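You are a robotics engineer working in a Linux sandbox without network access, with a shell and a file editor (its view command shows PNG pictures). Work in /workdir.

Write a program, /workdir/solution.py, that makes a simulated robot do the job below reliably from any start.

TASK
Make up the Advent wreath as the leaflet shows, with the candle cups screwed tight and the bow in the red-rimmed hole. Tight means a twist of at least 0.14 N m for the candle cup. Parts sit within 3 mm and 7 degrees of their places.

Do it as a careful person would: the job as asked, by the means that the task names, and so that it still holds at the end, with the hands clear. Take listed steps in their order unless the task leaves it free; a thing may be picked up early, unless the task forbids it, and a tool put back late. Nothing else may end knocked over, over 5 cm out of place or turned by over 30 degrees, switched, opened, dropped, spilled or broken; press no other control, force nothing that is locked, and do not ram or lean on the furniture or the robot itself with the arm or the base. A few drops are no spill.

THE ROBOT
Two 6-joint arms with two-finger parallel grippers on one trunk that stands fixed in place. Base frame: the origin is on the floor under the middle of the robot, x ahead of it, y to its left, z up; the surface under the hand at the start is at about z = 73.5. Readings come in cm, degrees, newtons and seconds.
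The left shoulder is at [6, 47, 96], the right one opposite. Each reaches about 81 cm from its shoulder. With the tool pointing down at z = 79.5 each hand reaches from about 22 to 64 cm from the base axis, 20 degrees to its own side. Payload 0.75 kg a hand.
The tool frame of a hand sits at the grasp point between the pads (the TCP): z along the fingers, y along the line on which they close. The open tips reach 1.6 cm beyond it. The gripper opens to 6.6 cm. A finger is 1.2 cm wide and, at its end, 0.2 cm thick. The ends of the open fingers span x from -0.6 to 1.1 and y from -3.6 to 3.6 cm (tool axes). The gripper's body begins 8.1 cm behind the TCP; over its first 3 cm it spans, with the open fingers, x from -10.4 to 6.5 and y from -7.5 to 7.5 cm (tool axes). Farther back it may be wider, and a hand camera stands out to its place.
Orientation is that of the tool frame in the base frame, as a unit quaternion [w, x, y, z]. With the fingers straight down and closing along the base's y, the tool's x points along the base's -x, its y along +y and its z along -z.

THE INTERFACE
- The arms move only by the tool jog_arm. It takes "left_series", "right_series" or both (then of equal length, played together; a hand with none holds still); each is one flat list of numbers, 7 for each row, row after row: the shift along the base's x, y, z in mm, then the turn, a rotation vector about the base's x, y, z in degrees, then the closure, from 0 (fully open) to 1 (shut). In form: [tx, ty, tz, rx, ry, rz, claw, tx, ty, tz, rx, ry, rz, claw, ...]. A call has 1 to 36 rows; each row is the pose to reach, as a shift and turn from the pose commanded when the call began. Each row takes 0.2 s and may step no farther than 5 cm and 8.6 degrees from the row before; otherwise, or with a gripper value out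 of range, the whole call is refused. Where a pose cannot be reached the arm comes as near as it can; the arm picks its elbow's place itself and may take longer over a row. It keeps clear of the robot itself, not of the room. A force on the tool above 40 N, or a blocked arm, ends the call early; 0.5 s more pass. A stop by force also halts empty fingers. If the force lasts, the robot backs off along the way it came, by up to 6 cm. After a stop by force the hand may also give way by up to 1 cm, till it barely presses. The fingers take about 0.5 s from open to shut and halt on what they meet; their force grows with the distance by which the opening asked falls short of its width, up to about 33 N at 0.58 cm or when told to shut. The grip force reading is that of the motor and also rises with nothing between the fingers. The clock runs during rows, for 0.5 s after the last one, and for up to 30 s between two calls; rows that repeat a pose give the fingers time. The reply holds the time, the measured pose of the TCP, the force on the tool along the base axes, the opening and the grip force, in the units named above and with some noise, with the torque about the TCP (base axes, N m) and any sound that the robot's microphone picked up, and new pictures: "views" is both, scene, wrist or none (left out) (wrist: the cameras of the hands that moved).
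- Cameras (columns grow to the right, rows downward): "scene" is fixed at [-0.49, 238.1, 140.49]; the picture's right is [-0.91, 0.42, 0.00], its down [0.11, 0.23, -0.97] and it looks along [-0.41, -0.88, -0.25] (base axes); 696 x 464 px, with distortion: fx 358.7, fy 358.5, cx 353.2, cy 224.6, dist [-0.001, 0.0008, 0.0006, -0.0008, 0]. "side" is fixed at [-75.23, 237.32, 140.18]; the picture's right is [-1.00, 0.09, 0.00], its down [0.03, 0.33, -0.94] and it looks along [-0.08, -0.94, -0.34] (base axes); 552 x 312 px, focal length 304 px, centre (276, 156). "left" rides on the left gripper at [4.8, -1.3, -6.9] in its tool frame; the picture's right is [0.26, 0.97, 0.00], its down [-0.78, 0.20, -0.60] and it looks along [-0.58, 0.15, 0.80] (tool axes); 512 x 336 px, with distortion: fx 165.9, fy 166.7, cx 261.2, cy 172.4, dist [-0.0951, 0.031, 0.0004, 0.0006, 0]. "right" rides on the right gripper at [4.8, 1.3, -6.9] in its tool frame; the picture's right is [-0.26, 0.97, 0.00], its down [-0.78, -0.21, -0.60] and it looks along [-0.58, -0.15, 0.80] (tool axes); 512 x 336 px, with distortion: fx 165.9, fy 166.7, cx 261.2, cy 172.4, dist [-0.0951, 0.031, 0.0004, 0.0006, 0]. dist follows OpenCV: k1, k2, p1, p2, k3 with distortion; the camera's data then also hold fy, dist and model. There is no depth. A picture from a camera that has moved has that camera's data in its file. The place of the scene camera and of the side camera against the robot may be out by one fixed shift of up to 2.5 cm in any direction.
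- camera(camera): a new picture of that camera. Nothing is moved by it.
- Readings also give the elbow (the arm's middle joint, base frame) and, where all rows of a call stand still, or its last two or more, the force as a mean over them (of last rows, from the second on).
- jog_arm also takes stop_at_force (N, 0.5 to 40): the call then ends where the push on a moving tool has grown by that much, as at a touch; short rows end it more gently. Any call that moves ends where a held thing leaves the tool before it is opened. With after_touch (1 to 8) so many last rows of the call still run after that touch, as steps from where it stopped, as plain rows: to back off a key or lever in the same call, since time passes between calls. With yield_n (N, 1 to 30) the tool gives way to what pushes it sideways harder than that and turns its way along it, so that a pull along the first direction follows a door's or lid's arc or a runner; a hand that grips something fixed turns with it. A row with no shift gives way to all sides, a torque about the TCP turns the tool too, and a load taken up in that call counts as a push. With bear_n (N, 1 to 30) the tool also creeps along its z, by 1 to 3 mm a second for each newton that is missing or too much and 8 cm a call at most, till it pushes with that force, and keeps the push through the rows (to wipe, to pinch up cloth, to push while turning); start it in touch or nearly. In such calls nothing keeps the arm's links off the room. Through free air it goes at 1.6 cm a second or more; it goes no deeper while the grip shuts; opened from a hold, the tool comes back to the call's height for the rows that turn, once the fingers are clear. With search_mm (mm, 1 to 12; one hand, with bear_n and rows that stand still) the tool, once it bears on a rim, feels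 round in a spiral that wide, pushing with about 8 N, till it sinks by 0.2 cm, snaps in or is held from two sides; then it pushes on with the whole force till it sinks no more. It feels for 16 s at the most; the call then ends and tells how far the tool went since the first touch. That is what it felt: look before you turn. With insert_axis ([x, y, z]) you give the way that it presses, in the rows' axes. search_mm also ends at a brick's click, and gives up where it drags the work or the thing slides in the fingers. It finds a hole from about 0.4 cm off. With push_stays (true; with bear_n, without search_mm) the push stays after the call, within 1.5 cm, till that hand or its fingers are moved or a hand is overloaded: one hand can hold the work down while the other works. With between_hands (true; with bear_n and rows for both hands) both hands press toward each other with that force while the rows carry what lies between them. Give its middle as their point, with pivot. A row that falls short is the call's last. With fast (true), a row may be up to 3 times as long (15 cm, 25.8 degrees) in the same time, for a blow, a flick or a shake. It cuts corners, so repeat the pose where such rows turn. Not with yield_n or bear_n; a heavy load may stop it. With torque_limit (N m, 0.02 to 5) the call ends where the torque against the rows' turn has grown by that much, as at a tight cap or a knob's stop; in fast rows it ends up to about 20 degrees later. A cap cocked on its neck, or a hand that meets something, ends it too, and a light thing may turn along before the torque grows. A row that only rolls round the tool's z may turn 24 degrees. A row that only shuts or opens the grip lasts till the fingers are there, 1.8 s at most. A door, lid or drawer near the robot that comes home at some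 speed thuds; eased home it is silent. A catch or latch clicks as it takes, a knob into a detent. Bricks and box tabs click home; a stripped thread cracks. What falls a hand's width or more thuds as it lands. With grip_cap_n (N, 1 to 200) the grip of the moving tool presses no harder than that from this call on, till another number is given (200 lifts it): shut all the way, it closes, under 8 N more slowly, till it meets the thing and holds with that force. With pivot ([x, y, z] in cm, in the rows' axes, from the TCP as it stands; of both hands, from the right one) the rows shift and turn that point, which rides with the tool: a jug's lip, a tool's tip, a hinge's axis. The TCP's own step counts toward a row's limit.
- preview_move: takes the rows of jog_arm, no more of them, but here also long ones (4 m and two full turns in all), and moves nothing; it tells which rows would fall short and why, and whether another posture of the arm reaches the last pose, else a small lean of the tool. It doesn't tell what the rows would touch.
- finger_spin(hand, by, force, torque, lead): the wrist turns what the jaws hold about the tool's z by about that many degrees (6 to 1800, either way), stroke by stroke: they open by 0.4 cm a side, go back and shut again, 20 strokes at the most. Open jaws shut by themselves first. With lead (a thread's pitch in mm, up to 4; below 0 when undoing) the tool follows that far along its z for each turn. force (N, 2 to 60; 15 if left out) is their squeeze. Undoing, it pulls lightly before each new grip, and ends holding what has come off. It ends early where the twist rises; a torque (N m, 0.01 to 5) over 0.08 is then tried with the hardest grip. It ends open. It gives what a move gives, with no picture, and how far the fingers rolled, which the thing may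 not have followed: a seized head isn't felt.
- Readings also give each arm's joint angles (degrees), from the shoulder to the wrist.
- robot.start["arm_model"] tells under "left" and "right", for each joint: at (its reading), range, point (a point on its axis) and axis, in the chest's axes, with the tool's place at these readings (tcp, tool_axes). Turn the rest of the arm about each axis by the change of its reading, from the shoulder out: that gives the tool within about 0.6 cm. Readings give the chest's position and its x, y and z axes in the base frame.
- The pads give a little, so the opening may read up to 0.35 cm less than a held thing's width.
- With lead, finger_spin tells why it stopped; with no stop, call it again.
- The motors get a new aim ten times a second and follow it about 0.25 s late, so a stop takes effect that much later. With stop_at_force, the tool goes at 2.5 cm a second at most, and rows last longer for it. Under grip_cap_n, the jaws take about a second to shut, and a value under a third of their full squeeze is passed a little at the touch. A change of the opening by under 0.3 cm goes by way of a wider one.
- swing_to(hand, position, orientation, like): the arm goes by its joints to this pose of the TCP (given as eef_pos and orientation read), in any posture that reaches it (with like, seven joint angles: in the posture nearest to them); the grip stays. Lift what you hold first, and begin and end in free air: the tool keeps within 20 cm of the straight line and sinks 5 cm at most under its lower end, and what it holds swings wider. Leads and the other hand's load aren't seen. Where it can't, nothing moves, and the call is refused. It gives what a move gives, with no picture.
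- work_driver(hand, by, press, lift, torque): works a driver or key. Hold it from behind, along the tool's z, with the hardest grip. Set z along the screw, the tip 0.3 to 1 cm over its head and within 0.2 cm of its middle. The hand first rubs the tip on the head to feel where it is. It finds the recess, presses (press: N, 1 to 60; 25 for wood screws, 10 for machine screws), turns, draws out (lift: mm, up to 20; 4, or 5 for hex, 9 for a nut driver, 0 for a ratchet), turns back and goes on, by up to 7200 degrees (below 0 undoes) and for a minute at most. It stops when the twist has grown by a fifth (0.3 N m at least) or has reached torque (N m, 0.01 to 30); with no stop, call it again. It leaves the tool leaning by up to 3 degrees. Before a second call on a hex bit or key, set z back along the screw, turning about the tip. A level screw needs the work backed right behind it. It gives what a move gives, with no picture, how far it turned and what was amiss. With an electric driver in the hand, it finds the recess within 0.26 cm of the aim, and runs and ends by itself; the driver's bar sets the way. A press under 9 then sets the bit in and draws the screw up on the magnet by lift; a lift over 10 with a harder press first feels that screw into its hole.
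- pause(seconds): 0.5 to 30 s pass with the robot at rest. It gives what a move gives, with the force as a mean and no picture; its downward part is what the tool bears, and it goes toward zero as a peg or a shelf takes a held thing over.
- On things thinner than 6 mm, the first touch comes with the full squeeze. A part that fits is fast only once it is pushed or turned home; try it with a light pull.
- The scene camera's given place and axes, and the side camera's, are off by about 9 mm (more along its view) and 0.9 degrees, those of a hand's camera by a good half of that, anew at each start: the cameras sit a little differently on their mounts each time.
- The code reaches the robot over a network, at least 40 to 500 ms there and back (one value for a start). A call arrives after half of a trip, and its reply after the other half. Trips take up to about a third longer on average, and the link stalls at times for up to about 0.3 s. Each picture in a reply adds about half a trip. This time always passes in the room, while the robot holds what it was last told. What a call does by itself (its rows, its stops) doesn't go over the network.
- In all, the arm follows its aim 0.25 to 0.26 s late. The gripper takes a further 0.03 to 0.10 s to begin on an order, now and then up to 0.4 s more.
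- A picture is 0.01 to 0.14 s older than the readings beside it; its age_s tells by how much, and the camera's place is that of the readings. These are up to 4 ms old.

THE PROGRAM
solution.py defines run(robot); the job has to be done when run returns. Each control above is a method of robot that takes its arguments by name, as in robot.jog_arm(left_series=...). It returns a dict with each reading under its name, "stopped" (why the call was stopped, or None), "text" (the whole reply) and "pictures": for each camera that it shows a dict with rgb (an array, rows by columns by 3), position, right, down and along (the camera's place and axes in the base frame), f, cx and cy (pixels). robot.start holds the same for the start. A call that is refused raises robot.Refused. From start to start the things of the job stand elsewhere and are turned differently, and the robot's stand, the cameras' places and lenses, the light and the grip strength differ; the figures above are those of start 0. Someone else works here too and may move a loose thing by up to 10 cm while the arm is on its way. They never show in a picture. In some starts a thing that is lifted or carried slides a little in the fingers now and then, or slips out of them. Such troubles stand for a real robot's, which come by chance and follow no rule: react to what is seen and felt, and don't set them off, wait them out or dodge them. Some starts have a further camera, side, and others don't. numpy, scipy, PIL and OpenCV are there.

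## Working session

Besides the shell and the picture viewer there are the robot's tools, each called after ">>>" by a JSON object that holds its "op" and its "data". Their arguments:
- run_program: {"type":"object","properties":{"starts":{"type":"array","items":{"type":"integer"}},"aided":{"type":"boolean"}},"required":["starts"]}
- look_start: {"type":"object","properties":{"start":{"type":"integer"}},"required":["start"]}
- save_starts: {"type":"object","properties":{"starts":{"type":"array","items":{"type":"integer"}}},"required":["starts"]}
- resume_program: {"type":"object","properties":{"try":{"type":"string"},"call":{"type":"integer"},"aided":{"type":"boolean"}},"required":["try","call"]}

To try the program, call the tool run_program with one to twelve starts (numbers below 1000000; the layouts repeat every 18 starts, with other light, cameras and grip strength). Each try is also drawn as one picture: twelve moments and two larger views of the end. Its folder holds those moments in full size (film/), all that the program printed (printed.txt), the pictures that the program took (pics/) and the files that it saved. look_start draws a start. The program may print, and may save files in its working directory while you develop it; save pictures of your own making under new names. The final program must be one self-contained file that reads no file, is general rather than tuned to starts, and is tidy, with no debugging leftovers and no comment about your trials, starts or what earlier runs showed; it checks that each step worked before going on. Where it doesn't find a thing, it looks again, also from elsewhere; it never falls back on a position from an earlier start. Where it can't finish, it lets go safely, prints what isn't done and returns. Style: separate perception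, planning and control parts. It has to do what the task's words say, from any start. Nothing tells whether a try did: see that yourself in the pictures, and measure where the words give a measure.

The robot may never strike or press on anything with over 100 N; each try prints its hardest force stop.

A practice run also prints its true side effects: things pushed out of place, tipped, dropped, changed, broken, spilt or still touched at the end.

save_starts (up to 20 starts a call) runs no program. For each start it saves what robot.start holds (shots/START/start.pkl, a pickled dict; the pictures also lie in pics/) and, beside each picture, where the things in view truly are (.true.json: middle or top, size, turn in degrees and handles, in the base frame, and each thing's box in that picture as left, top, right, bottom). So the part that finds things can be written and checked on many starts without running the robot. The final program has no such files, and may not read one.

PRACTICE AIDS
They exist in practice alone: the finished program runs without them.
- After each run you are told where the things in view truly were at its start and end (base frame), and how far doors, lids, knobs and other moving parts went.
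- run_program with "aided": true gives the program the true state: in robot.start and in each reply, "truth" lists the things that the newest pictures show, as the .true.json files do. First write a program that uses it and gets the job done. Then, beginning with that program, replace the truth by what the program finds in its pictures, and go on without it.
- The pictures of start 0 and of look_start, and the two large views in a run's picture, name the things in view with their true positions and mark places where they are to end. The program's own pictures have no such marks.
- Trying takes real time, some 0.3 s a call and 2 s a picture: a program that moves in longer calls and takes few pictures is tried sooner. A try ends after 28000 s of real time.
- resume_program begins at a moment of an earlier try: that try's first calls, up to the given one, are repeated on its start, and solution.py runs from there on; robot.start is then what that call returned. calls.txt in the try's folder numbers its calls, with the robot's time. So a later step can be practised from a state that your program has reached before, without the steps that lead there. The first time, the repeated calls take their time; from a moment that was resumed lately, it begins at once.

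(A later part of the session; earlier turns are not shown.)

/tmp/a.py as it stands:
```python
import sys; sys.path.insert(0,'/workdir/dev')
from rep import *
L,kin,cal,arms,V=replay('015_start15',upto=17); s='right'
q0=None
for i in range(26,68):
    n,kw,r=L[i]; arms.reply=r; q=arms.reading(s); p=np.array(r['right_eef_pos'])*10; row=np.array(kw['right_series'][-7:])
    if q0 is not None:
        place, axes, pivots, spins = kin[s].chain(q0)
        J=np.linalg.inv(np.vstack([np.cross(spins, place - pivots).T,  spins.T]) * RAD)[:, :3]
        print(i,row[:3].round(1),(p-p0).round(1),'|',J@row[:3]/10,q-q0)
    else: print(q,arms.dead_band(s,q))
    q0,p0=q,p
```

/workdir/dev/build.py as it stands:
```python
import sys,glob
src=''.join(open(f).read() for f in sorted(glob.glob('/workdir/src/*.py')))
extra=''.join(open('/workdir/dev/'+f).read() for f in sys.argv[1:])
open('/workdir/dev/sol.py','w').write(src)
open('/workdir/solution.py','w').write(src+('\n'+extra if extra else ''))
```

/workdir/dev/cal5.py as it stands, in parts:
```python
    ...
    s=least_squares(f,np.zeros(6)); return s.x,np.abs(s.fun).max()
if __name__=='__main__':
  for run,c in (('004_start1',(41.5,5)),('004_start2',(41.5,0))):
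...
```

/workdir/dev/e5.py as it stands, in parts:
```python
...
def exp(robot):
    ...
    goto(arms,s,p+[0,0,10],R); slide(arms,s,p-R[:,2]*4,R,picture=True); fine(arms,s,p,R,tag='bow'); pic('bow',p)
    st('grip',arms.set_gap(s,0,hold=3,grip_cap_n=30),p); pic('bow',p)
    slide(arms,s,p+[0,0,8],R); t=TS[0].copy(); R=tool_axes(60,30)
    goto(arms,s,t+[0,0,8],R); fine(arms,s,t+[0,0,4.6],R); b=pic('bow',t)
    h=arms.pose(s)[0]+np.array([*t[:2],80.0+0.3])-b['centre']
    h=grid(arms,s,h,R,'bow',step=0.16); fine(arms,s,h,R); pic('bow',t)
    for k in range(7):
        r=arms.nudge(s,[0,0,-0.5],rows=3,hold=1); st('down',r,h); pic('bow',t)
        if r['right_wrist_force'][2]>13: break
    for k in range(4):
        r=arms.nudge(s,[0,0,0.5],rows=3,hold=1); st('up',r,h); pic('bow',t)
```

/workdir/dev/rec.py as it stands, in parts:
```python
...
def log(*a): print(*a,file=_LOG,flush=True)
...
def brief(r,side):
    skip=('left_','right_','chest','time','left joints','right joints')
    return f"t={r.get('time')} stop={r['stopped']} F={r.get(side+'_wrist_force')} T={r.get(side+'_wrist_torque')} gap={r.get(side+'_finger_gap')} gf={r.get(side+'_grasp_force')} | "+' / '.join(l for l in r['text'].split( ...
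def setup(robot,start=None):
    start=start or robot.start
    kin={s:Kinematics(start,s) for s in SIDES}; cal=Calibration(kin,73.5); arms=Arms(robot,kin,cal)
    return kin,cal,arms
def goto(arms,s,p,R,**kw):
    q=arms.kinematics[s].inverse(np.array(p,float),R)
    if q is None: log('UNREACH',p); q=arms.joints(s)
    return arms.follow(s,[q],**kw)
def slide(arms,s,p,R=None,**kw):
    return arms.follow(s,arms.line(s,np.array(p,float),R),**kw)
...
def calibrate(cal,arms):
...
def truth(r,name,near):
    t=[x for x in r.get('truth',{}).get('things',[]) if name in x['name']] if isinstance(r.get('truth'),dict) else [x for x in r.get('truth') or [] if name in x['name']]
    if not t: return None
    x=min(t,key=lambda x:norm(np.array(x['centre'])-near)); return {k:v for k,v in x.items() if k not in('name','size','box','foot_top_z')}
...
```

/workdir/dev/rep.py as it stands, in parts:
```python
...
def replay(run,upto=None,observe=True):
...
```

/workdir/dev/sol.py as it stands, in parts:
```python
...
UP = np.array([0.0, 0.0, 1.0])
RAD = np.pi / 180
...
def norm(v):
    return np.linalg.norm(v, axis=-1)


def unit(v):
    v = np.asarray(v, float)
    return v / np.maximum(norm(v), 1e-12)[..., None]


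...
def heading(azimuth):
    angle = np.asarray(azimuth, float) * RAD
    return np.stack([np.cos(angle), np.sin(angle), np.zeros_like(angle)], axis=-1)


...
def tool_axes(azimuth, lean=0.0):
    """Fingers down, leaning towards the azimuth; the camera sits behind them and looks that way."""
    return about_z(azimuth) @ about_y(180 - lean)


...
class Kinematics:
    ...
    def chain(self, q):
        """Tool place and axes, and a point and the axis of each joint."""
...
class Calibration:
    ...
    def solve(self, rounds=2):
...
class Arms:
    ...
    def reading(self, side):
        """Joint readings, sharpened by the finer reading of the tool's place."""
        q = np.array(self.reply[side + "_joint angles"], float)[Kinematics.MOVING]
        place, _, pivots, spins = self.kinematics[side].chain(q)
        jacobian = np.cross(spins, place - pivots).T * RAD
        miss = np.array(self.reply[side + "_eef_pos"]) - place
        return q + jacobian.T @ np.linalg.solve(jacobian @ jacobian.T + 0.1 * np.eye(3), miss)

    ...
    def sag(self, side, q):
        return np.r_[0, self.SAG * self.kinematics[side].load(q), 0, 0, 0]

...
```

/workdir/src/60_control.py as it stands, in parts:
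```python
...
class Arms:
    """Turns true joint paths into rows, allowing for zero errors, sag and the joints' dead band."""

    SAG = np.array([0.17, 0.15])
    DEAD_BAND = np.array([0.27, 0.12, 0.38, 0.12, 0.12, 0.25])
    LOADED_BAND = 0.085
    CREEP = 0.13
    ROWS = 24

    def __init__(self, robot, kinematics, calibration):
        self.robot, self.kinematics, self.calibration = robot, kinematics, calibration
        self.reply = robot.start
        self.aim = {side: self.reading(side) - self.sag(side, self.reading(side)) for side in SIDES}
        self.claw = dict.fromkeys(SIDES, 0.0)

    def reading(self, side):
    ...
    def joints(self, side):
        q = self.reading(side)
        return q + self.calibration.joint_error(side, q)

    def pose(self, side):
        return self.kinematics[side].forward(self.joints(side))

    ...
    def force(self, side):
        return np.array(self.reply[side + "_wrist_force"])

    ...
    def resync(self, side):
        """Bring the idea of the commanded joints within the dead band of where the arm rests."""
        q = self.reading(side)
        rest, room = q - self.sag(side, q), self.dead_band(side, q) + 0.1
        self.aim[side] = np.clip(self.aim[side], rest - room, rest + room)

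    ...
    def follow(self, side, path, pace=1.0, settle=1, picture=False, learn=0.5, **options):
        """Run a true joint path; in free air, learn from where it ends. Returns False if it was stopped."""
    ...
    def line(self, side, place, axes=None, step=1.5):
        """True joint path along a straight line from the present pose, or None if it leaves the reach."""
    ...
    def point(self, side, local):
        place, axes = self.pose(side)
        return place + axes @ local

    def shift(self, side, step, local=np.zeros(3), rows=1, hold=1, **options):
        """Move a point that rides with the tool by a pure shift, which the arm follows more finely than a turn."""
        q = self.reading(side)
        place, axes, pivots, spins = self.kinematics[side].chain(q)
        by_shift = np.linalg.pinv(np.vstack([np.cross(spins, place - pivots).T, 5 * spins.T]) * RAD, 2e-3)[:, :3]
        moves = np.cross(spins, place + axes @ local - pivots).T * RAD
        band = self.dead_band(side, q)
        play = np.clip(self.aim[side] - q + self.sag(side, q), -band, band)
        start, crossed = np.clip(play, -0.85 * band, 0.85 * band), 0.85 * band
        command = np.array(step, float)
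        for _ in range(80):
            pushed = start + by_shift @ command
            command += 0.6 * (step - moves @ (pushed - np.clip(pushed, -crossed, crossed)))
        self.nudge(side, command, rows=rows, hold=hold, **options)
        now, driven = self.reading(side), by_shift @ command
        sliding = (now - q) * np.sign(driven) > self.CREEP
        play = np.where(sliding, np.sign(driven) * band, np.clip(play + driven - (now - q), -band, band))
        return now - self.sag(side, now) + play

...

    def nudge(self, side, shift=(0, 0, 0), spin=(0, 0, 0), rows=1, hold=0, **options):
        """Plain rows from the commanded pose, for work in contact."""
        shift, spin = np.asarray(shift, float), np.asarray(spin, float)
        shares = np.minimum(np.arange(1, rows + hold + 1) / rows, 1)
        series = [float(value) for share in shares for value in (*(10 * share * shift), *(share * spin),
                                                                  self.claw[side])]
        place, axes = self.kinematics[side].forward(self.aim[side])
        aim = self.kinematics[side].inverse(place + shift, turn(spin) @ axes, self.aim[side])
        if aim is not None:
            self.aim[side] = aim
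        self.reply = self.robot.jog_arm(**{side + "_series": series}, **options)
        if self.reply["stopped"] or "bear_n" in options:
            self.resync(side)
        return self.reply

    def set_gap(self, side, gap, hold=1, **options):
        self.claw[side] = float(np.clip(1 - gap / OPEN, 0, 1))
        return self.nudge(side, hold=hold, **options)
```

```bash
cd /workdir; python3 - <<'E'
s=open('src/60_control.py').read()
a=s.index('    def shift'); b=s.index('    def nudge')
s=s[:a]+'''    def run_up(self, side):
        """A way back from the present pose such that no joint has to reverse from there to the final descent."""
        place, _, pivots, spins = self.kinematics[side].chain(self.joints(side))
        by_shift = np.linalg.inv(np.vstack([np.cross(spins, place - pivots).T, spins.T]))[:, :3]
        out = unit((pivots[3] - pivots[0]) * [1, 1, 0])
        ways = [0.8 * UP + 0.35 * (a * out + b * np.cross(UP, out)) for a in (1, -1) for b in (1, -1)]
        descent = by_shift @ UP
        return max(ways, key=lambda way: np.tanh(100 * by_shift @ way)[1:5] @ (descent[1:5] * [1, 0.5, 1, 1]))

    def approach(self, side, goal, local=np.zeros(3), tolerance=0.035, tries=3):
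        """Bring a point that rides with the tool exactly to a goal, by pure shifts that all go one way."""
        back = self.run_up(side)
        for _ in range(tries):
            step = goal + back - self.point(side, local)
            self.follow(side, self.line(side, self.pose(side)[0] + step + 0.9 * back, step=9)
                        + self.line(side, self.pose(side)[0] + step, step=9), pace=0.25, settle=0, learn=0.0)
            for share in (0.6, 0.7, 0.8, 0.8, 0.8):
                miss = goal - self.point(side, local)
                if norm(miss[:2]) < tolerance and miss[2] > -0.1 or miss @ back > 0:
                    break
                self.nudge(side, share * miss * [1, 1, miss[2] < 0], hold=1)
            miss = goal - self.point(side, local)
            self.resync(side)
            if norm(miss[:2]) < 1.5 * tolerance:
                break
        return miss

'''+s[b:]
s=s.replace("    CREEP = 0.13\n","")
open('src/60_control.py','w').write(s)
E
cat > dev/e8.py <<'E'
def fine(arms,s,p,loc=np.zeros(3),tag='',**kw):
    n=len(arms.robot.log); m=arms.approach(s,np.array(p,float),loc,**kw); return len(arms.robot.log)-n,m*10
def exp(robot):
    kin,cal,arms=setup(robot); calibrate(cal,arms); s='right'
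    bias=cal.values[:3]-[41.1,0,77.4]; log('bias',bias)
    t=truth(robot.start,'cone',np.array([54,-20,78])); log(t)
    g=np.array(t['centre'])+bias+[0,0,0.4]; R=tool_axes(110,35); arms.claw[s]=0.15
    goto(arms,s,g-6*R[:,2]+[0,0,6],R); slide(arms,s,g-4*R[:,2],R,pace=0.5,picture=True,settle=2); slide(arms,s,g-0.5*R[:,2],R,pace=0.3); log(fine(arms,s,g,tolerance=0.06),arms.joints(s))
    arms.set_gap(s,0,hold=3,views='wrist'); log('grip',brief(arms.reply,s),truth(arms.reply,'cone',g))
    slide(arms,s,g+[0,0,3],R,pace=0.15); slide(arms,s,g+[0,0,7],R,pace=0.5,picture=True,settle=2); log('lift',brief(arms.reply,s),truth(arms.reply,'cone',g))
    site=np.array([41.1,0,77.4])+12*heading(-68); h=site+bias+[0,0,3.6+0.8]
    slide(arms,s,h+[0,0,3],R,pace=0.6); slide(arms,s,h,R,pace=0.3); log(fine(arms,s,h),arms.joints(s)); arms.nudge(s,hold=1,views='wrist')
    t=truth(arms.reply,'cone',h); log('hover',len(robot.log)-1,site,t,arms.pose(s)[0])
    loc=arms.pose(s)[1].T@(np.array(t['centre'])-[0,0,3.2]+bias-arms.pose(s)[0]); log('tip in tool',loc)
    for k,(a,b) in enumerate(sorted(itertools.product(np.arange(-3,3.1,1),repeat=2),key=lambda o:np.hypot(*o))[:37]):
        goal=site+bias+[a/10,b/10,0]
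        f=fine(arms,s,goal+[0,0,0.15],loc)
        zs=[]
        for j in range(2):
            arms.nudge(s,[0,0,-0.25],rows=2,hold=1,**({'views':'wrist'} if j==1 and k%6==0 else {})); zs.append(10*(arms.point(s,loc)-goal)+[a,b,0])
        t=truth(arms.reply,'cone',h) if k%6==0 else None; log('peck',len(robot.log)-1,a,b,*f,*zs,arms.force(s),*((10*(np.array(t['centre'])-[0,0,3.2]-site),t['tilt']) if t else ()))
        arms.nudge(s,[0,0,2.0],rows=3,hold=0); arms.resync(s)
E
cd dev; python3 build.py rec.py e8.py
```

```text
(no output)
```

>>> {"op": "run_program", "data": {"starts": [15], "aided": true}}

```text
start 15: the program ran to its end; ended at 622 s after 518 calls; force stops 0; side effects: adv cone0 is still touched; picture: runs/016_start15/film.png
truly, at the start (base frame, cm): pink candle middle [53.6, 26.2, 81.2], turned -90.0 degrees; purple candle middle [53.6, 37.4, 81.2], turned -90.0 degrees; purple candle middle [53.6, 31.8, 81.2], turned -90.0 degrees; purple candle middle [53.6, 20.6, 81.2], turned -90.0 degrees; pine cone pick middle [53.6, -19.9, 78.0], turned -90.0 degrees; pine cone pick middle [38.6, -31.9, 75.9], turned 128.0 degrees; pine cone pick middle [46.8, -54.5, 75.3], turned 98.0 degrees; pine cone pick middle [57.2, -46.3, 75.0], turned -156.0 degrees; red bauble pick middle [48.3, -40.6, 75.6], turned -122.0 degrees; red bauble pick middle [73.7, -34.1, 75.6], turned 0.0 degrees; gold bauble pick middle [27.4, -11.7, 75.6], turned -156.0 degrees; gold bauble pick middle [40.5, -55.8, 74.7], turned -96.0 degrees; bow pick middle [33.9, -36.2, 77.0], turned -176.0 degrees; candle cup middle [29.8, 33.4, 76.0], turned -167.0 degrees; candle cup middle [35.2, 43.0, 76.0], turned 147.0 degrees; candle cup middle [31.1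, 22.8, 76.0], turned 105.0 degrees
truly, at the end (base frame, cm): pink candle middle [53.6, 26.2, 81.2], turned -90.0 degrees; purple candle middle [53.6, 37.4, 81.2], turned -90.0 degrees; purple candle middle [53.6, 31.8, 81.2], turned -90.0 degrees; purple candle middle [53.6, 20.6, 81.2], turned -90.0 degrees; pine cone pick middle [47.7, -10.4, 80.9], turned -92.0 degrees; pine cone pick middle [38.6, -31.9, 75.9], turned 128.0 degrees; pine cone pick middle [46.8, -54.5, 75.3], turned 98.0 degrees; gold bauble pick middle [27.4, -11.7, 75.6], turned -156.0 degrees; gold bauble pick middle [40.5, -55.8, 74.7], turned -96.0 degrees; bow pick middle [33.9, -36.2, 77.0], turned -176.0 degrees; candle cup middle [29.8, 33.4, 76.0], turned -167.0 degrees; candle cup middle [35.2, 43.0, 76.0], turned 147.0 degrees; candle cup middle [31.1, 22.8, 76.0], turned 105.0 degrees; candle cup middle [41.0, 36.3, 76.0], turned 104.0 degrees; wreath project board middle [49.4, 0.0, 75.2], turned -90.0 degrees; fir ring middle [41.1, 0.0, 76.3], turned -90.0 degrees
```

```bash
cd /workdir; tail -n +17 runs/016_start15/dev.log | cut -c1-260
```

```text
bias [-0.02 -0.17  0.09]
{'centre': [53.6, -19.9, 78.0], 'yaw': -90.0, 'tilt': 0}
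(4, array([0.26, 0.01, 0.36])) [  17.41   53.69   64.52   37.9    69.18 -109.6 ]
grip t=61.4 stop=None F=[-4.4, -3.3, 4.5] T=[-0.09, 0.02, 0.19] gap=2.83 gf=30.2 |  {'centre': [53.7, -19.8, 78.1], 'yaw': -88.0, 'tilt': 5}
lift t=65.5 stop=None F=[8.7, 2.9, -3.2] T=[0.11, 0.04, 0.12] gap=2.83 gf=30.2 |  {'centre': [54.1, -19.7, 85.3], 'yaw': -89.0, 'tilt': 4}
(12, array([-0.27, -0.67, -0.07])) [  29.84   42.24   80.     41.91   58.09 -102.4 ]
hover 42 [ 45.6  -11.13  77.4 ] {'centre': [45.8, -11.0, 81.5], 'yaw': -89.0, 'tilt': 4} [ 45.61 -11.21  81.9 ]
tip in tool [ 2.05 -0.16  2.85]
peck 51 0.0 0.0 7 [-0.28 -0.06 -0.91] [-0.09  0.16 -0.59] [ 0.63  0.92 -1.38] [-0.7 -0.2  3.3] [ 1.05  0.26 -2.  ] 4
peck 66 -1.0 0.0 12 [ 0.46 -0.02  0.19] [-1.53  0.12  0.37] [-1.53  1.24  0.26] [-1.2 -2.7  7.2]
peck 83 0.0 -1.0 14 [-0.74 -1.14 -0.77] [1.34 0.38 0.9 ] [ 0.72  1.39 -1.31] [-4.7 -3.5  3.1]
peck 90 0.0 1.0 4 [-0.34  0.01 -0.79] [0.29 1.03 0.16] [ 0.25  1.65 -1.09] [-8.1 -4.9  2.3]
peck 108 1.0 0.0 15 [-0.3  -0.06  0.2 ] [ 1.94  1.   -0.55] [ 1.91  1.58 -1.08] [-8.6 -6.5  4. ]
peck 115 -1.0 -1.0 4 [-0.19  0.36  0.32] [-0.97 -1.34 -0.07] [-0.76 -0.79 -0.28] [-9.2 -6.2  6.1]
peck 132 -1.0 1.0 14 [-0.66  0.33  0.62] [ 0.27  1.29 -1.8 ] [ 1.07  2.16 -2.71] [-3.7 -2.   2.5] [ 4.05  3.26 -3.  ] 10
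peck 139 1.0 -1.0 4 [ 0.27  0.12 -0.56] [ 1.11 -0.89  0.11] [ 1.6   0.15 -0.62] [-7.2 -4.8  3.3]
peck 157 1.0 1.0 15 [-0.38 -0.25  0.18] [ 1.22  1.87 -0.75] [ 1.14  2.21 -2.88] [-7.8 -5.2  2.2]
peck 168 -2.0 0.0 8 [-0.01  0.23 -0.93] [-1.1   0.42  1.94] [-1.26  0.95 -0.61] [-8.7 -5.9  3.7]
peck 179 0.0 -2.0 8 [ 0.07 -0.27  0.2 ] [ 0.57 -1.06 -0.31] [ 1.22  1.32 -2.24] [-6.  -3.6  2.7]
peck 185 0.0 2.0 3 [-0.17  0.15 -0.67] [0.05 1.61 0.85] [ 0.05  1.98 -0.54] [-7.1 -4.7  2.4]
peck 204 2.0 0.0 16 [-1.01 -0.8  -1.  ] [ 3.16  0.99 -0.22] [ 2.87  1.28 -1.07] [-4.6 -3.2  4.8] [ 8.05  3.26 -2.  ] 16
peck 211 -2.0 -1.0 4 [-0.13  0.32  0.77] [-0.98 -0.29  0.35] [-1.31 -0.38 -0.78] [-7.8 -5.7  4.8]
peck 228 -2.0 1.0 14 [0.42 0.11 0.45] [-1.7   1.63 -0.73] [-1.37  2.28 -0.99] [-8.3 -7.2  5.9]
peck 238 -1.0 -2.0 7 [-0.07  0.27 -0.25] [-1.53 -0.46 -0.83] [-1.31 -0.16 -1.06] [-8.4 -6.7  3.9]
peck 257 -1.0 2.0 16 [-0.3  -0.42  0.88] [-0.89  2.44 -0.54] [-0.93  2.55 -0.94] [-1.7 -0.5  2.7]
peck 264 1.0 -2.0 4 [-0.2  -0.19  0.19] [ 2.43 -1.04  1.08] [ 2.11 -0.92 -1.24] [-2.6 -2.   3.3]
peck 271 1.0 2.0 4 [-0.23 -0.13 -0.46] [1.52 2.39 0.33] [ 2.77  3.17 -0.92] [0.7 0.3 2.2] [11.05  6.26 -2.  ] 22
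peck 280 2.0 -1.0 6 [-0.38 -0.    0.68] [ 3.18 -0.24  0.54] [ 2.77 -0.25 -1.76] [-5.4 -3.1  2.9]
peck 291 2.0 1.0 8 [ 0.14  0.09 -0.5 ] [3.28 1.76 0.19] [ 3.09  2.07 -2.2 ] [-13.4  -8.2   3.3]
peck 302 -2.0 -2.0 8 [-0.03  0.47  1.28] [-0.93 -1.73 -0.79] [-0.86 -1.29 -1.4 ] [-3.4 -3.3  2.8]
peck 320 -2.0 2.0 15 [ 0.24  0.17 -0.29] [-2.43  1.86 -1.37] [-2.04  2.14 -1.59] [-5.  -4.6  5. ]
peck 327 2.0 -2.0 4 [-0.2  -0.09 -0.54] [ 2.42 -1.35  0.99] [ 2.   -1.24 -1.74] [-11.2  -7.7   4.3]
peck 343 2.0 2.0 13 [-0.65 -0.66 -0.41] [3.3  3.07 0.67] [ 2.59  2.63 -2.44] [-10.4  -5.4   2.2] [14.05  7.26 -4.  ] 31
peck 360 -3.0 0.0 14 [-0.63 -0.34  0.18] [-2.21  0.49 -0.11] [-1.7   1.   -2.15] [-13.4  -8.7   4.6]
peck 376 0.0 -3.0 13 [-0.9  -0.53  0.84] [-0.08 -1.65  0.23] [-0.   -1.64 -2.16] [-14.2  -7.9   4.2]
peck 395 0.0 3.0 16 [ 0.15 -0.12  1.25] [-0.13  3.51 -0.99] [-0.26  3.16 -2.7 ] [-6.1 -4.7  4.3]
peck 406 3.0 0.0 8 [0.47 0.15 0.49] [ 3.37  0.39 -0.13] [ 3.76  1.15 -0.62] [-4.8 -3.2  3. ]
peck 423 -3.0 -1.0 14 [-0.78 -0.32  0.21] [-2.51 -0.44  1.12] [-2.69  0.04 -1.45] [-6.5 -4.5  2.4]
peck 430 -3.0 1.0 4 [ 0.21 -0.14 -0.41] [-2.89  1.29 -1.14] [-1.7   2.06 -3.53] [-14.1  -8.9   2.2] [14.05  9.26 -3.  ] 40
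peck 447 -1.0 -3.0 14 [-0.98 -0.23  0.15] [-0.04 -2.42  0.04] [-0.2  -2.44 -2.57] [-5.2 -2.6  3.1]
peck 465 -1.0 3.0 15 [0.49 0.6  1.24] [-1.39  2.63 -2.08] [-1.36  2.97 -4.39] [-7.8 -5.5  3.5]
peck 478 1.0 -3.0 10 [-0.19  0.24 -0.26] [ 1.61 -2.75  1.31] [ 0.73 -3.05 -2.54] [-10.   -5.3   2.2]
peck 484 1.0 3.0 3 [-0.39  0.17  0.22] [1.76 3.17 1.07] [ 1.2   3.   -1.48] [-8.8 -4.3  2.3]
peck 500 3.0 -1.0 13 [-0.02 -0.34  0.04] [ 2.65 -0.6  -1.31] [ 3.9   0.27 -2.42] [-4.1 -2.8  2.3]
peck 517 3.0 1.0 14 [0.15 0.8  0.63] [ 3.06  0.61 -0.86] [ 2.95  1.62 -5.56] [5.9 3.3 0.9] [22.05  9.26 -8.  ] 50
```

```bash
cd /workdir/dev; sed -i 's/015_start15/016_start15/; s/range(26,68)/range(43,93)/' /tmp/a.py; python3 /tmp/a.py
```

```text
[  29.94   42.07   79.53   41.78   56.83 -101.1 ] [0.27 0.77 0.38 0.12 0.12 0.25]
44 [-3.9  0.  -5.2] [-5.2  0.2 -6.6] | [ 0.22 -0.03  1.23  0.55 -1.02 -0.78] [ 0.29  0.05  1.38  0.62 -1.02 -0.8 ]
45 [-0.8 -0.1 -1.5] [-0.2  0.1 -0.8] | [ 0.04  0.04  0.26  0.14 -0.25 -0.22] [ 0.03 -0.01  0.2   0.11 -0.29 -0.2 ]
46 [-0.8 -0.2 -1.1] [-1.5 -1.1 -2.2] | [ 0.03 -0.02  0.28  0.13 -0.21 -0.19] [-0.02  0.    0.49  0.18 -0.22 -0.3 ]
47 [ 5.6 -0.2  7.6] [ 6.6 -0.4  9.5] | [-0.35 -0.05 -1.65 -0.84  1.44  1.14] [-0.46 -0.24 -1.59 -0.59  1.33  1.1 ]
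48 [-3.7  0.7 -5.1] [-5.1  1.4 -5.6] | [ 0.28  0.06  1.04  0.52 -0.98 -0.67] [ 0.42  0.02  1.22  0.6  -1.09 -0.7 ]
49 [-0.7 -0.2 -2.1] [-0.6 -0.2 -2.2] | [ 0.02  0.11  0.28  0.18 -0.29 -0.3 ] [-0.01  0.22  0.07  0.11 -0.03 -0.2 ]
50 [ 0.   0.  -2.5] [-0.2  0.2 -3. ] | [-0.    0.27  0.03  0.14 -0.22 -0.25] [ 0.02  0.37 -0.05  0.12 -0.12 -0.1 ]
51 [ 0.   0.  -2.5] [ 0.6  0.6 -0.8] | [-0.    0.28  0.02  0.14 -0.22 -0.25] [ 0.    0.12  0.02  0.29 -0.29 -0.3 ]
52 [ 0.  0. 20.] [-3.2 -1.9  4.2] | [ 0.   -2.22 -0.18 -1.15  1.75  2.  ] [ 0.01 -0.58  0.05 -0.81  1.23  0.9 ]
53 [ 3.  -1.3 -8.2] [ 7.9 -1.5  7.3] | [-0.3   1.23 -0.56  0.26 -0.33 -0.77] [-0.54  0.2  -2.13 -1.1   1.68  1.4 ]
54 [-3.5  1.9 -5.1] [-5.   2.4 -5.3] | [ 0.39  0.17  0.82  0.45 -0.96 -0.48] [ 0.51  0.05  1.12  0.6  -1.17 -0.5 ]
55 [-0.7  0.4 -2.3] [-0.1  0.2 -2.2] | [ 0.08  0.18  0.16  0.16 -0.3  -0.21] [ 0.03  0.24  0.02  0.1  -0.2  -0.1 ]
56 [-0.7  0.3 -0.9] [-1.1  0.9 -2. ] | [ 0.07  0.02  0.15  0.09 -0.17 -0.09] [ 0.14  0.17  0.15  0.2  -0.23 -0.1 ]
57 [ 5.  -2.3  8.3] [ 4.2 -1.8  6.7] | [-0.52 -0.39 -1.13 -0.75  1.42  0.84] [-0.35 -0.22 -1.2  -0.99  1.32  1.  ]
58 [-2.3  1.  -3.4] [-0.9  0.6 -2. ] | [ 0.23  0.1   0.56  0.31 -0.63 -0.35] [ 0.11  0.02  0.42  0.3  -0.59 -0.4 ]
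59 [-2.2  0.6 -2.6] [-3.8  0.1 -4.2] | [ 0.18  0.01  0.56  0.27 -0.53 -0.31] [ 0.22  0.02  0.9   0.38 -0.62 -0.2 ]
60 [ 4.5 -1.2  6.1] [ 6.6 -0.1  8.4] | [-0.39 -0.12 -1.16 -0.62  1.17  0.73] [-0.35  0.07 -2.1  -1.09  1.72  1.5 ]
61 [-3.4  0.7 -4.7] [-3.2  0.2 -5. ] | [ 0.26  0.04  0.97  0.44 -0.91 -0.58] [ 0.17  0.13  0.88  0.5  -0.73 -0.7 ]
62 [-1.6  0.6 -2.1] [-1.9  0.4 -2.2] | [ 0.15  0.03  0.4   0.2  -0.41 -0.23] [ 0.16  0.02  0.42  0.11 -0.38 -0.1 ]
63 [-0.3  0.4 -0.6] [-0.4 -0.1 -0.6] | [ 0.06  0.05  0.04  0.05 -0.1  -0.03] [-0.    0.04  0.1   0.1  -0.07 -0.1 ]
64 [-0.   0.4 -0.1] [-0.5  0.6 -0.3] | [ 0.04  0.04 -0.06 -0.   -0.01  0.05] [ 0.1  -0.01  0.07  0.01 -0.12  0.  ]
65 [ 0.   0.  -2.5] [ 0.   0.1 -1. ] | [-0.    0.27  0.03  0.13 -0.23 -0.24] [-0.01  0.13 -0.02  0.1  -0.03 -0.2 ]
66 [ 0.   0.  -2.5] [ 0.   0.9 -0.1] | [ 0.    0.27  0.03  0.13 -0.22 -0.24] [ 0.    0.08  0.    0.4  -0.09 -0.2 ]
67 [ 0.  0. 20.] [-3.9 -2.8  1.2] | [-0.   -2.19 -0.21 -1.05  1.78  1.92] [ 0.01 -0.27  0.03 -1.    1.31  1.  ]
68 [ 4.6 -3.8 -4.1] [ 3.8 -4.3  7.2] | [-0.65  0.79 -0.63 -0.03  0.24 -0.6 ] [-0.7  -0.53 -0.49 -0.3   1.22  0.2 ]
69 [ 1.3  3.2 -4.3] [ 2.8  3.2 -4.1] | [ 0.24  0.93 -0.86  0.06 -0.19  0.13] [ 0.16  1.07 -1.21 -0.01 -0.04  0.2 ]
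70 [-0.3  1.6 -2.2] [-0.1  1.2 -2.6] | [ 0.17  0.32 -0.14  0.1  -0.24 -0.01] [ 0.12  0.45 -0.3   0.01 -0.08  0.  ]
71 [-0.3  0.9 -0.4] [0.  1.1 0. ] | [ 0.1   0.07 -0.05  0.02 -0.07  0.06] [ 0.13  0.03 -0.09 -0.02 -0.12  0.  ]
72 [-0.4 -0.  -0.4] [-0.6  0.6 -0.7] | [ 0.02 -0.01  0.12  0.04 -0.09 -0.07] [ 0.11  0.06  0.04 -0.   -0.15  0.1 ]
73 [-0.4 -5.7  7.4] [-1.8 -5.5  7.8] | [-0.54 -1.34  1.   -0.21  0.55 -0.15] [-0.5  -1.78  1.84  0.31 -0.05 -0.3 ]
74 [ 1.2  2.8 -4.6] [ 1.7  2.8 -5.6] | [ 0.21  0.9  -0.73  0.1  -0.25  0.02] [ 0.21  1.17 -1.08 -0.1  -0.08  0.  ]
75 [ 0.1  1.3 -1.4] [-0.6  1.3 -0.9] | [ 0.12  0.28 -0.25  0.03 -0.1   0.07] [ 0.15  0.15 -0.11  0.01 -0.02  0.  ]
76 [ 0.7  0.6 -0.9] [ 2.2  1.1 -0.5] | [ 0.02  0.25 -0.28 -0.01  0.02  0.04] [ 0.02  0.35 -0.59 -0.1  -0.07  0.  ]
77 [-1.3 -0.3 -0.4] [-0.2  0.5 -0.1] | [ 0.04 -0.18  0.45  0.11 -0.23 -0.17] [ 0.07  0.02 -0.02 -0.   -0.02  0.  ]
78 [-0.9 -4.5  7.3] [-2.5 -6.9  6.8] | [-0.39 -1.31  0.96 -0.19  0.49 -0.02] [-0.53 -1.85  2.14  0.18 -0.2  -0.5 ]
79 [ 0.6  3.4 -4.4] [-0.2  3.  -4.7] | [ 0.31  0.86 -0.68  0.11 -0.3   0.1 ] [ 0.32  0.75 -0.42  0.11 -0.39 -0.1 ]
80 [ 0.9  2.  -1.8] [ 2.7  2.4 -1.5] | [ 0.15  0.49 -0.55 -0.01 -0.03  0.16] [ 0.07  0.86 -1.36 -0.22  0.5   0.  ]
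81 [-1.2  0.3 -0.9] [-0.8  1.6 -0.3] | [ 0.1  -0.06  0.32  0.12 -0.25 -0.12] [ 0.2   0.06 -0.04  0.01 -0.11  0.1 ]
82 [ 0.   0.  -2.5] [ 0.5  0.3 -1.4] | [ 0.    0.27  0.03  0.12 -0.23 -0.23] [ 0.03  0.13  0.01  0.01 -0.3  -0.1 ]
83 [ 0.   0.  -2.5] [-0.5  0.9 -2.2] | [-0.    0.27  0.03  0.12 -0.23 -0.23] [ 0.07  0.28  0.    0.29 -0.2   0.  ]
84 [ 0.  0. 20.] [-3.9 -2.1  3.3] | [-0.   -2.17 -0.2  -0.98  1.78  1.84] [ 0.03 -0.43  0.   -0.79  1.42  1.2 ]
85 [ 0.2 -3.2 -7.2] [ 2.3 -2.7  6.8] | [-0.32  0.52  0.59  0.38 -0.67 -1.08] [-0.4  -0.71 -0.11 -0.3   0.69  0.6 ]
86 [ 0.9  3.  -4.4] [ 1.4  2.5 -4.4] | [ 0.24  0.86 -0.71  0.09 -0.25  0.07] [ 0.17  0.9  -0.78  0.09 -0.19  0.  ]
87 [ 0.1  1.7 -2. ] [ 0.5  1.8 -2.2] | [ 0.16  0.37 -0.29  0.05 -0.15  0.06] [ 0.15  0.44 -0.41  0.01 -0.12  0.  ]
88 [-0.3  0.6 -0.6] [-0.1  0.7  0.1] | [ 0.07  0.06 -0.    0.03 -0.09  0.01] [ 0.09 -0.01 -0.01 -0.   -0.1   0.  ]
89 [ 0.   0.  -2.5] [ 0.   0.  -2.1] | [-0.    0.27  0.03  0.11 -0.23 -0.22] [-0.01  0.29 -0.08  0.09 -0.08  0.  ]
90 [ 0.   0.  -2.5] [ 0.   0.6 -1.3] | [-0.    0.27  0.03  0.11 -0.23 -0.22] [ 0.06  0.14  0.01  0.09 -0.22  0.  ]
91 [ 0.  0. 20.] [-3.1 -1.3  5.2] | [-0.   -2.14 -0.21 -0.9   1.8   1.78] [ 0.02 -0.55 -0.11 -0.59  1.42  1.3 ]
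92 [ 1.1 -5.5 -7.1] [ 1.9 -4.6  6.3] | [-0.6   0.42  0.76  0.33 -0.57 -1.31] [-0.61 -0.71  0.06 -0.19  0.97  0.2 ]
```

```bash
cd /workdir/dev; cat > /tmp/b.py <<'E'
import sys; sys.path.insert(0,'/workdir/dev')
from rep import *
def series(run,lo,hi):
    L,kin,cal,arms,V=replay(run,upto=-1); s='right'; out=[]
    for i in range(lo,hi):
        n,kw,r=L[i]; arms.reply=r; q=arms.reading(s); row=np.array(kw['right_series'][-7:])
        place, axes, pivots, spins = kin[s].chain(q)
        J=np.vstack([np.cross(spins, place - pivots).T/100,  spins.T])
        tau=-J.T@np.r_[r['right_wrist_force'],r['right_wrist_torque']]
        dq=np.linalg.solve(J,np.r_[row[:3]/1000,row[3:6]*RAD])/RAD
        out.append((q,tau,dq,row))
    return [np.array(x) for x in zip(*out)]
if __name__=='__main__':
  q,tau,dq,row=series('014_start1',3,42)
  c=np.cumsum(dq,0)-dq[0]
  for i in range(len(q)): print(row[i,:3].round(2),(c[i]-(q[i]-q[0]))[[0,1,2,4]],tau[i][[0,1,2,4]])
  q,tau,dq,row=series('016_start15',53,84)
  c=np.cumsum(dq,0)-dq[0]
  for i in range(len(q)): print(53+i,(c[i]-(q[i]-q[0]))[[0,1,2,4]],tau[i][[0,1,2,4]])
E
python3 /tmp/b.py
```

```text
[10.  0.  0.] [0. 0. 0. 0.] [-0.31 -0.28 -2.18 -1.17]
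[0.25 0.   0.  ] [-0.01  0.03 -0.02  0.03] [-0.37 -0.83 -2.7  -1.31]
[0.25 0.   0.  ] [-0.03  0.03 -0.01  0.03] [-0.2  -0.24 -2.29 -1.29]
[0.25 0.   0.  ] [-0.05  0.05 -0.05  0.06] [-0.11 -0.21 -1.9  -1.06]
[0.25 0.   0.  ] [-0.06  0.05 -0.06  0.07] [-0.14 -0.19 -1.77 -0.97]
[0.25 0.   0.  ] [-0.08  0.06 -0.04  0.06] [ 0.18  0.06 -1.25 -0.76]
[0.25 0.   0.  ] [-0.1   0.08 -0.08  0.09] [-0.33 -0.06 -1.55 -0.91]
[0.25 0.   0.  ] [-0.1   0.11 -0.1   0.03] [ 0.39 -0.49 -2.21 -1.13]
[0.25 0.   0.  ] [-0.11  0.12 -0.08  0.03] [-0.46 -0.3  -2.11 -1.12]
[0.25 0.   0.  ] [-0.13  0.15 -0.1   0.05] [-0.51 -0.4  -2.24 -1.17]
[0.25 0.   0.  ] [-0.13  0.14 -0.07  0.04] [-0.13 -0.91 -2.56 -1.25]
[0.25 0.   0.  ] [-0.15  0.15 -0.06 -0.01] [-0.23 -0.31 -1.68 -0.88]
[0.25 0.   0.  ] [-0.16  0.16 -0.06 -0.01] [-0.66 -0.4  -2.09 -1.11]
[0.25 0.   0.  ] [-0.21  0.16 -0.06  0.04] [-0.55 -0.22 -1.64 -0.9 ]
[0.25 0.   0.  ] [-0.1   0.08 -0.12  0.05] [-0.26 -0.26 -2.09 -1.16]
[0.25 0.   0.  ] [-0.11  0.06 -0.08  0.04] [-0.22 -0.29 -2.05 -1.14]
[0.25 0.   0.  ] [-0.13  0.09 -0.1   0.07] [-0.46 -0.27 -1.87 -1.02]
[0.25 0.   0.  ] [-0.16  0.11 -0.14  0.1 ] [-0.35 -0.18 -1.86 -1.06]
[0.25 0.   0.  ] [-0.18  0.12 -0.13  0.09] [-0.17  0.08 -1.36 -0.85]
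[-0. -5. -0.] [-0.2  -0.37  0.64 -0.13] [-0.26  0.46  1.53  0.72]
[ 0. 10.  0.] [ 0.34  0.15 -0.32  0.12] [ 0.49 -0.4  -2.58 -1.41]
[0.   0.25 0.  ] [ 0.36  0.17 -0.34  0.16] [ 0.85 -0.44 -2.53 -1.39]
[0.   0.25 0.  ] [ 0.38  0.17 -0.32  0.15] [ 0.21 -0.37 -2.25 -1.23]
[0.   0.25 0.  ] [ 0.39  0.19 -0.33  0.19] [ 0.48 -0.21 -1.97 -1.13]
[0.   0.25 0.  ] [ 0.41  0.15 -0.3   0.18] [ 0.18 -0.19 -1.79 -1.02]
[0.   0.25 0.  ] [ 0.38  0.12 -0.32  0.12] [ 0.72 -0.34 -2.46 -1.36]
[0.   0.25 0.  ] [ 0.4   0.09 -0.28  0.11] [ 0.07 -0.45 -2.51 -1.37]
[0.   0.25 0.  ] [ 0.42  0.13 -0.3   0.13] [ 0.41 -0.4  -2.16 -1.15]
[0.   0.25 0.  ] [ 0.38  0.09 -0.28  0.15] [ 0.52 -0.26 -2.23 -1.26]
[0.   0.25 0.  ] [ 0.4   0.08 -0.27  0.17] [ 0.54 -0.31 -2.45 -1.41]
[0.   0.25 0.  ] [ 0.42  0.1  -0.3   0.2 ] [ 0.2  -0.69 -2.46 -1.27]
[0.   0.25 0.  ] [ 0.44  0.12 -0.29  0.18] [ 0.62  0.01 -1.64 -0.98]
[0.   0.25 0.  ] [ 0.46  0.15 -0.31  0.21] [ 0.01 -0.64 -1.81 -0.86]
[0.   0.25 0.  ] [ 0.48  0.16 -0.33  0.24] [ 0.58  0.17 -1.08 -0.71]
[0.   0.25 0.  ] [ 0.45  0.17 -0.33  0.23] [ 0.01 -0.29 -1.7  -0.91]
[0.   0.25 0.  ] [ 0.47  0.16 -0.34  0.24] [ 0.14 -0.15 -1.43 -0.83]
[0.   0.25 0.  ] [ 0.47  0.18 -0.37  0.27] [ 0.24 -0.2  -1.86 -1.02]
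[0.   0.25 0.  ] [ 0.5   0.18 -0.36  0.26] [ 0.47  0.06 -1.47 -0.89]
[0.   0.25 0.  ] [ 0.44  0.2  -0.34  0.21] [ 0.52 -0.27 -2.04 -1.13]
53 [0. 0. 0. 0.] [0.39 1.9  1.29 0.14]
54 [-0.12  0.14 -0.34  0.22] [0.45 1.62 1.42 0.31]
55 [-0.07  0.09 -0.2   0.13] [0.35 1.22 0.91 0.1 ]
56 [-0.14 -0.06 -0.2   0.19] [0.65 1.93 1.73 0.43]
57 [-0.28 -0.17 -0.26  0.37] [0.82 1.12 1.33 0.54]
58 [-0.17 -0.08 -0.13  0.34] [ 0.29  1.4   0.79 -0.03]
59 [-0.21 -0.08 -0.49  0.42] [1.01 1.25 1.61 0.71]
60 [-0.19 -0.18  0.22  0.04] [0.1  1.42 0.92 0.15]
61 [-0.1  -0.25  0.27 -0.13] [-0.02  1.25  0.99  0.14]
62 [-0.11 -0.23  0.24 -0.16] [1.19 1.38 1.56 0.62]
63 [-0.05 -0.21  0.18 -0.19] [0.41 2.   1.78 0.42]
64 [-0.1  -0.16  0.05 -0.08] [0.7  1.64 1.39 0.34]
65 [-0.09 -0.02  0.1  -0.28] [ 0.42  2.68  0.86 -0.55]
66 [-0.09  0.17  0.12 -0.41] [ 0.59  3.1   0.89 -0.74]
67 [-0.1  -1.73 -0.15  0.1 ] [ 0.81 -1.76  0.95  1.6 ]
68 [-0.07  0.   -1.13  0.14] [-0.89 -0.26 -2.85 -2.09]
69 [ 0.01 -0.12 -0.82  0.  ] [-0.82 -0.42 -2.66 -1.97]
70 [ 0.06 -0.25 -0.66 -0.15] [-0.97 -0.4  -2.57 -1.9 ]
71 [ 0.03 -0.21 -0.62 -0.11] [-0.94  0.01 -2.   -1.67]
72 [-0.07 -0.28 -0.54 -0.04] [-0.49 -0.07 -2.24 -1.73]
73 [-0.13  0.18 -1.44  0.61] [-1.01  0.18 -1.69 -1.46]
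74 [-0.13 -0.08 -1.11  0.45] [-1.23 -0.8  -2.94 -2.03]
75 [-0.15  0.05 -1.25  0.38] [-1.06 -0.07 -2.63 -2.09]
76 [-0.15 -0.05 -0.95  0.47] [-0.57 -0.25 -2.71 -1.87]
77 [-0.17 -0.24 -0.48  0.27] [ 0.73  1.17  0.3  -0.25]
78 [-0.04  0.13 -1.34  0.52] [-0.58 -0.4  -2.49 -1.75]
79 [-0.05  0.25 -1.62  0.63] [-1.38 -0.16 -2.59 -2.01]
80 [ 0.02 -0.12 -0.82  0.1 ] [-1.25 -0.38 -2.83 -1.96]
81 [-0.08 -0.23 -0.46 -0.04] [-0.19  0.36 -0.66 -0.75]
82 [-0.12 -0.1  -0.44  0.04] [-0.48  1.11 -0.05 -0.64]
83 [-0.19 -0.11 -0.41  0.01] [-0.37  0.67 -1.13 -1.21]
```

```bash
cd /workdir/dev; cat > e7.py <<'E'
def exp(robot):
    kin,cal,arms=setup(robot); s='right'; R=tool_axes(110,35)
    out=unit(np.array([45.6-6+4,-11+47-11,0]))
    for mode in (0,1,2):
        goto(arms,s,np.array([45.6,-11,88])-2*out,R,settle=1); arms.nudge(s,1.5*out,rows=3,hold=3)
        log('mode',mode,arms.reading(s))
        for k in range(20):
            q0=arms.reading(s); p0=np.array(arms.reply[s+'_eef_pos']); d=list(0.5*out)
            rows=[d+[0,0,0,0]]*2
            if mode==1: rows=[d+list(1.0*R[:,2])+[0],d+list(-1.0*R[:,2])+[0]]+rows
            if mode==2: rows=rows*4
            arms.reply=robot.jog_arm(right_series=[float(v) for r in rows for v in r])
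            dp=10*(np.array(arms.reply[s+'_eef_pos'])-p0)
            log(np.array([dp@out,dp@np.cross(UP,out),dp[2]]),arms.reading(s)-q0,arms.reply[s+'_wrist_force'])
        arms.aim[s]=arms.reading(s)-arms.sag(s,arms.reading(s))
E
python3 build.py rec.py e7.py
```

```text
(no output)
```

>>> {"op": "run_program", "data": {"starts": [15]}}

```text
start 15: the program ran to its end; ended at 102 s after 66 calls; force stops 0; side effects: none; picture: runs/017_start15/film.png
truly, at the start (base frame, cm): pink candle middle [53.6, 26.2, 81.2], turned -90.0 degrees; purple candle middle [53.6, 37.4, 81.2], turned -90.0 degrees; purple candle middle [53.6, 31.8, 81.2], turned -90.0 degrees; purple candle middle [53.6, 20.6, 81.2], turned -90.0 degrees; pine cone pick middle [53.6, -19.9, 78.0], turned -90.0 degrees; pine cone pick middle [38.6, -31.9, 75.9], turned 128.0 degrees; pine cone pick middle [46.8, -54.5, 75.3], turned 98.0 degrees; pine cone pick middle [57.2, -46.3, 75.0], turned -156.0 degrees; red bauble pick middle [48.3, -40.6, 75.6], turned -122.0 degrees; red bauble pick middle [73.7, -34.1, 75.6], turned 0.0 degrees; gold bauble pick middle [27.4, -11.7, 75.6], turned -156.0 degrees; gold bauble pick middle [40.5, -55.8, 74.7], turned -96.0 degrees; bow pick middle [33.9, -36.2, 77.0], turned -176.0 degrees; candle cup middle [29.8, 33.4, 76.0], turned -167.0 degrees; candle cup middle [35.2, 43.0, 76.0], turned 147.0 degrees; candle cup middle [31.1, 22.8, 76.0], turned 105.0 degrees
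truly, at the end (base frame, cm): pink candle middle [53.6, 26.2, 81.2], turned -90.0 degrees; purple candle middle [53.6, 37.4, 81.2], turned -90.0 degrees; purple candle middle [53.6, 31.8, 81.2], turned -90.0 degrees; purple candle middle [53.6, 20.6, 81.2], turned -90.0 degrees; pine cone pick middle [53.6, -19.9, 78.0], turned -90.0 degrees; pine cone pick middle [38.6, -31.9, 75.9], turned 128.0 degrees; pine cone pick middle [46.8, -54.5, 75.3], turned 98.0 degrees; red bauble pick middle [48.3, -40.6, 75.6], turned -122.0 degrees; gold bauble pick middle [27.4, -11.7, 75.6], turned -156.0 degrees; gold bauble pick middle [40.5, -55.8, 74.7], turned -96.0 degrees; bow pick middle [33.9, -36.2, 77.0], turned -176.0 degrees; candle cup middle [29.8, 33.4, 76.0], turned -167.0 degrees; candle cup middle [35.2, 43.0, 76.0], turned 147.0 degrees; candle cup middle [31.1, 22.8, 76.0], turned 105.0 degrees; candle cup middle [41.0, 36.3, 76.0], turned 104.0 degrees; fir ring middle [41.1, 0.0, 76.3], turned -90.0 degrees
```

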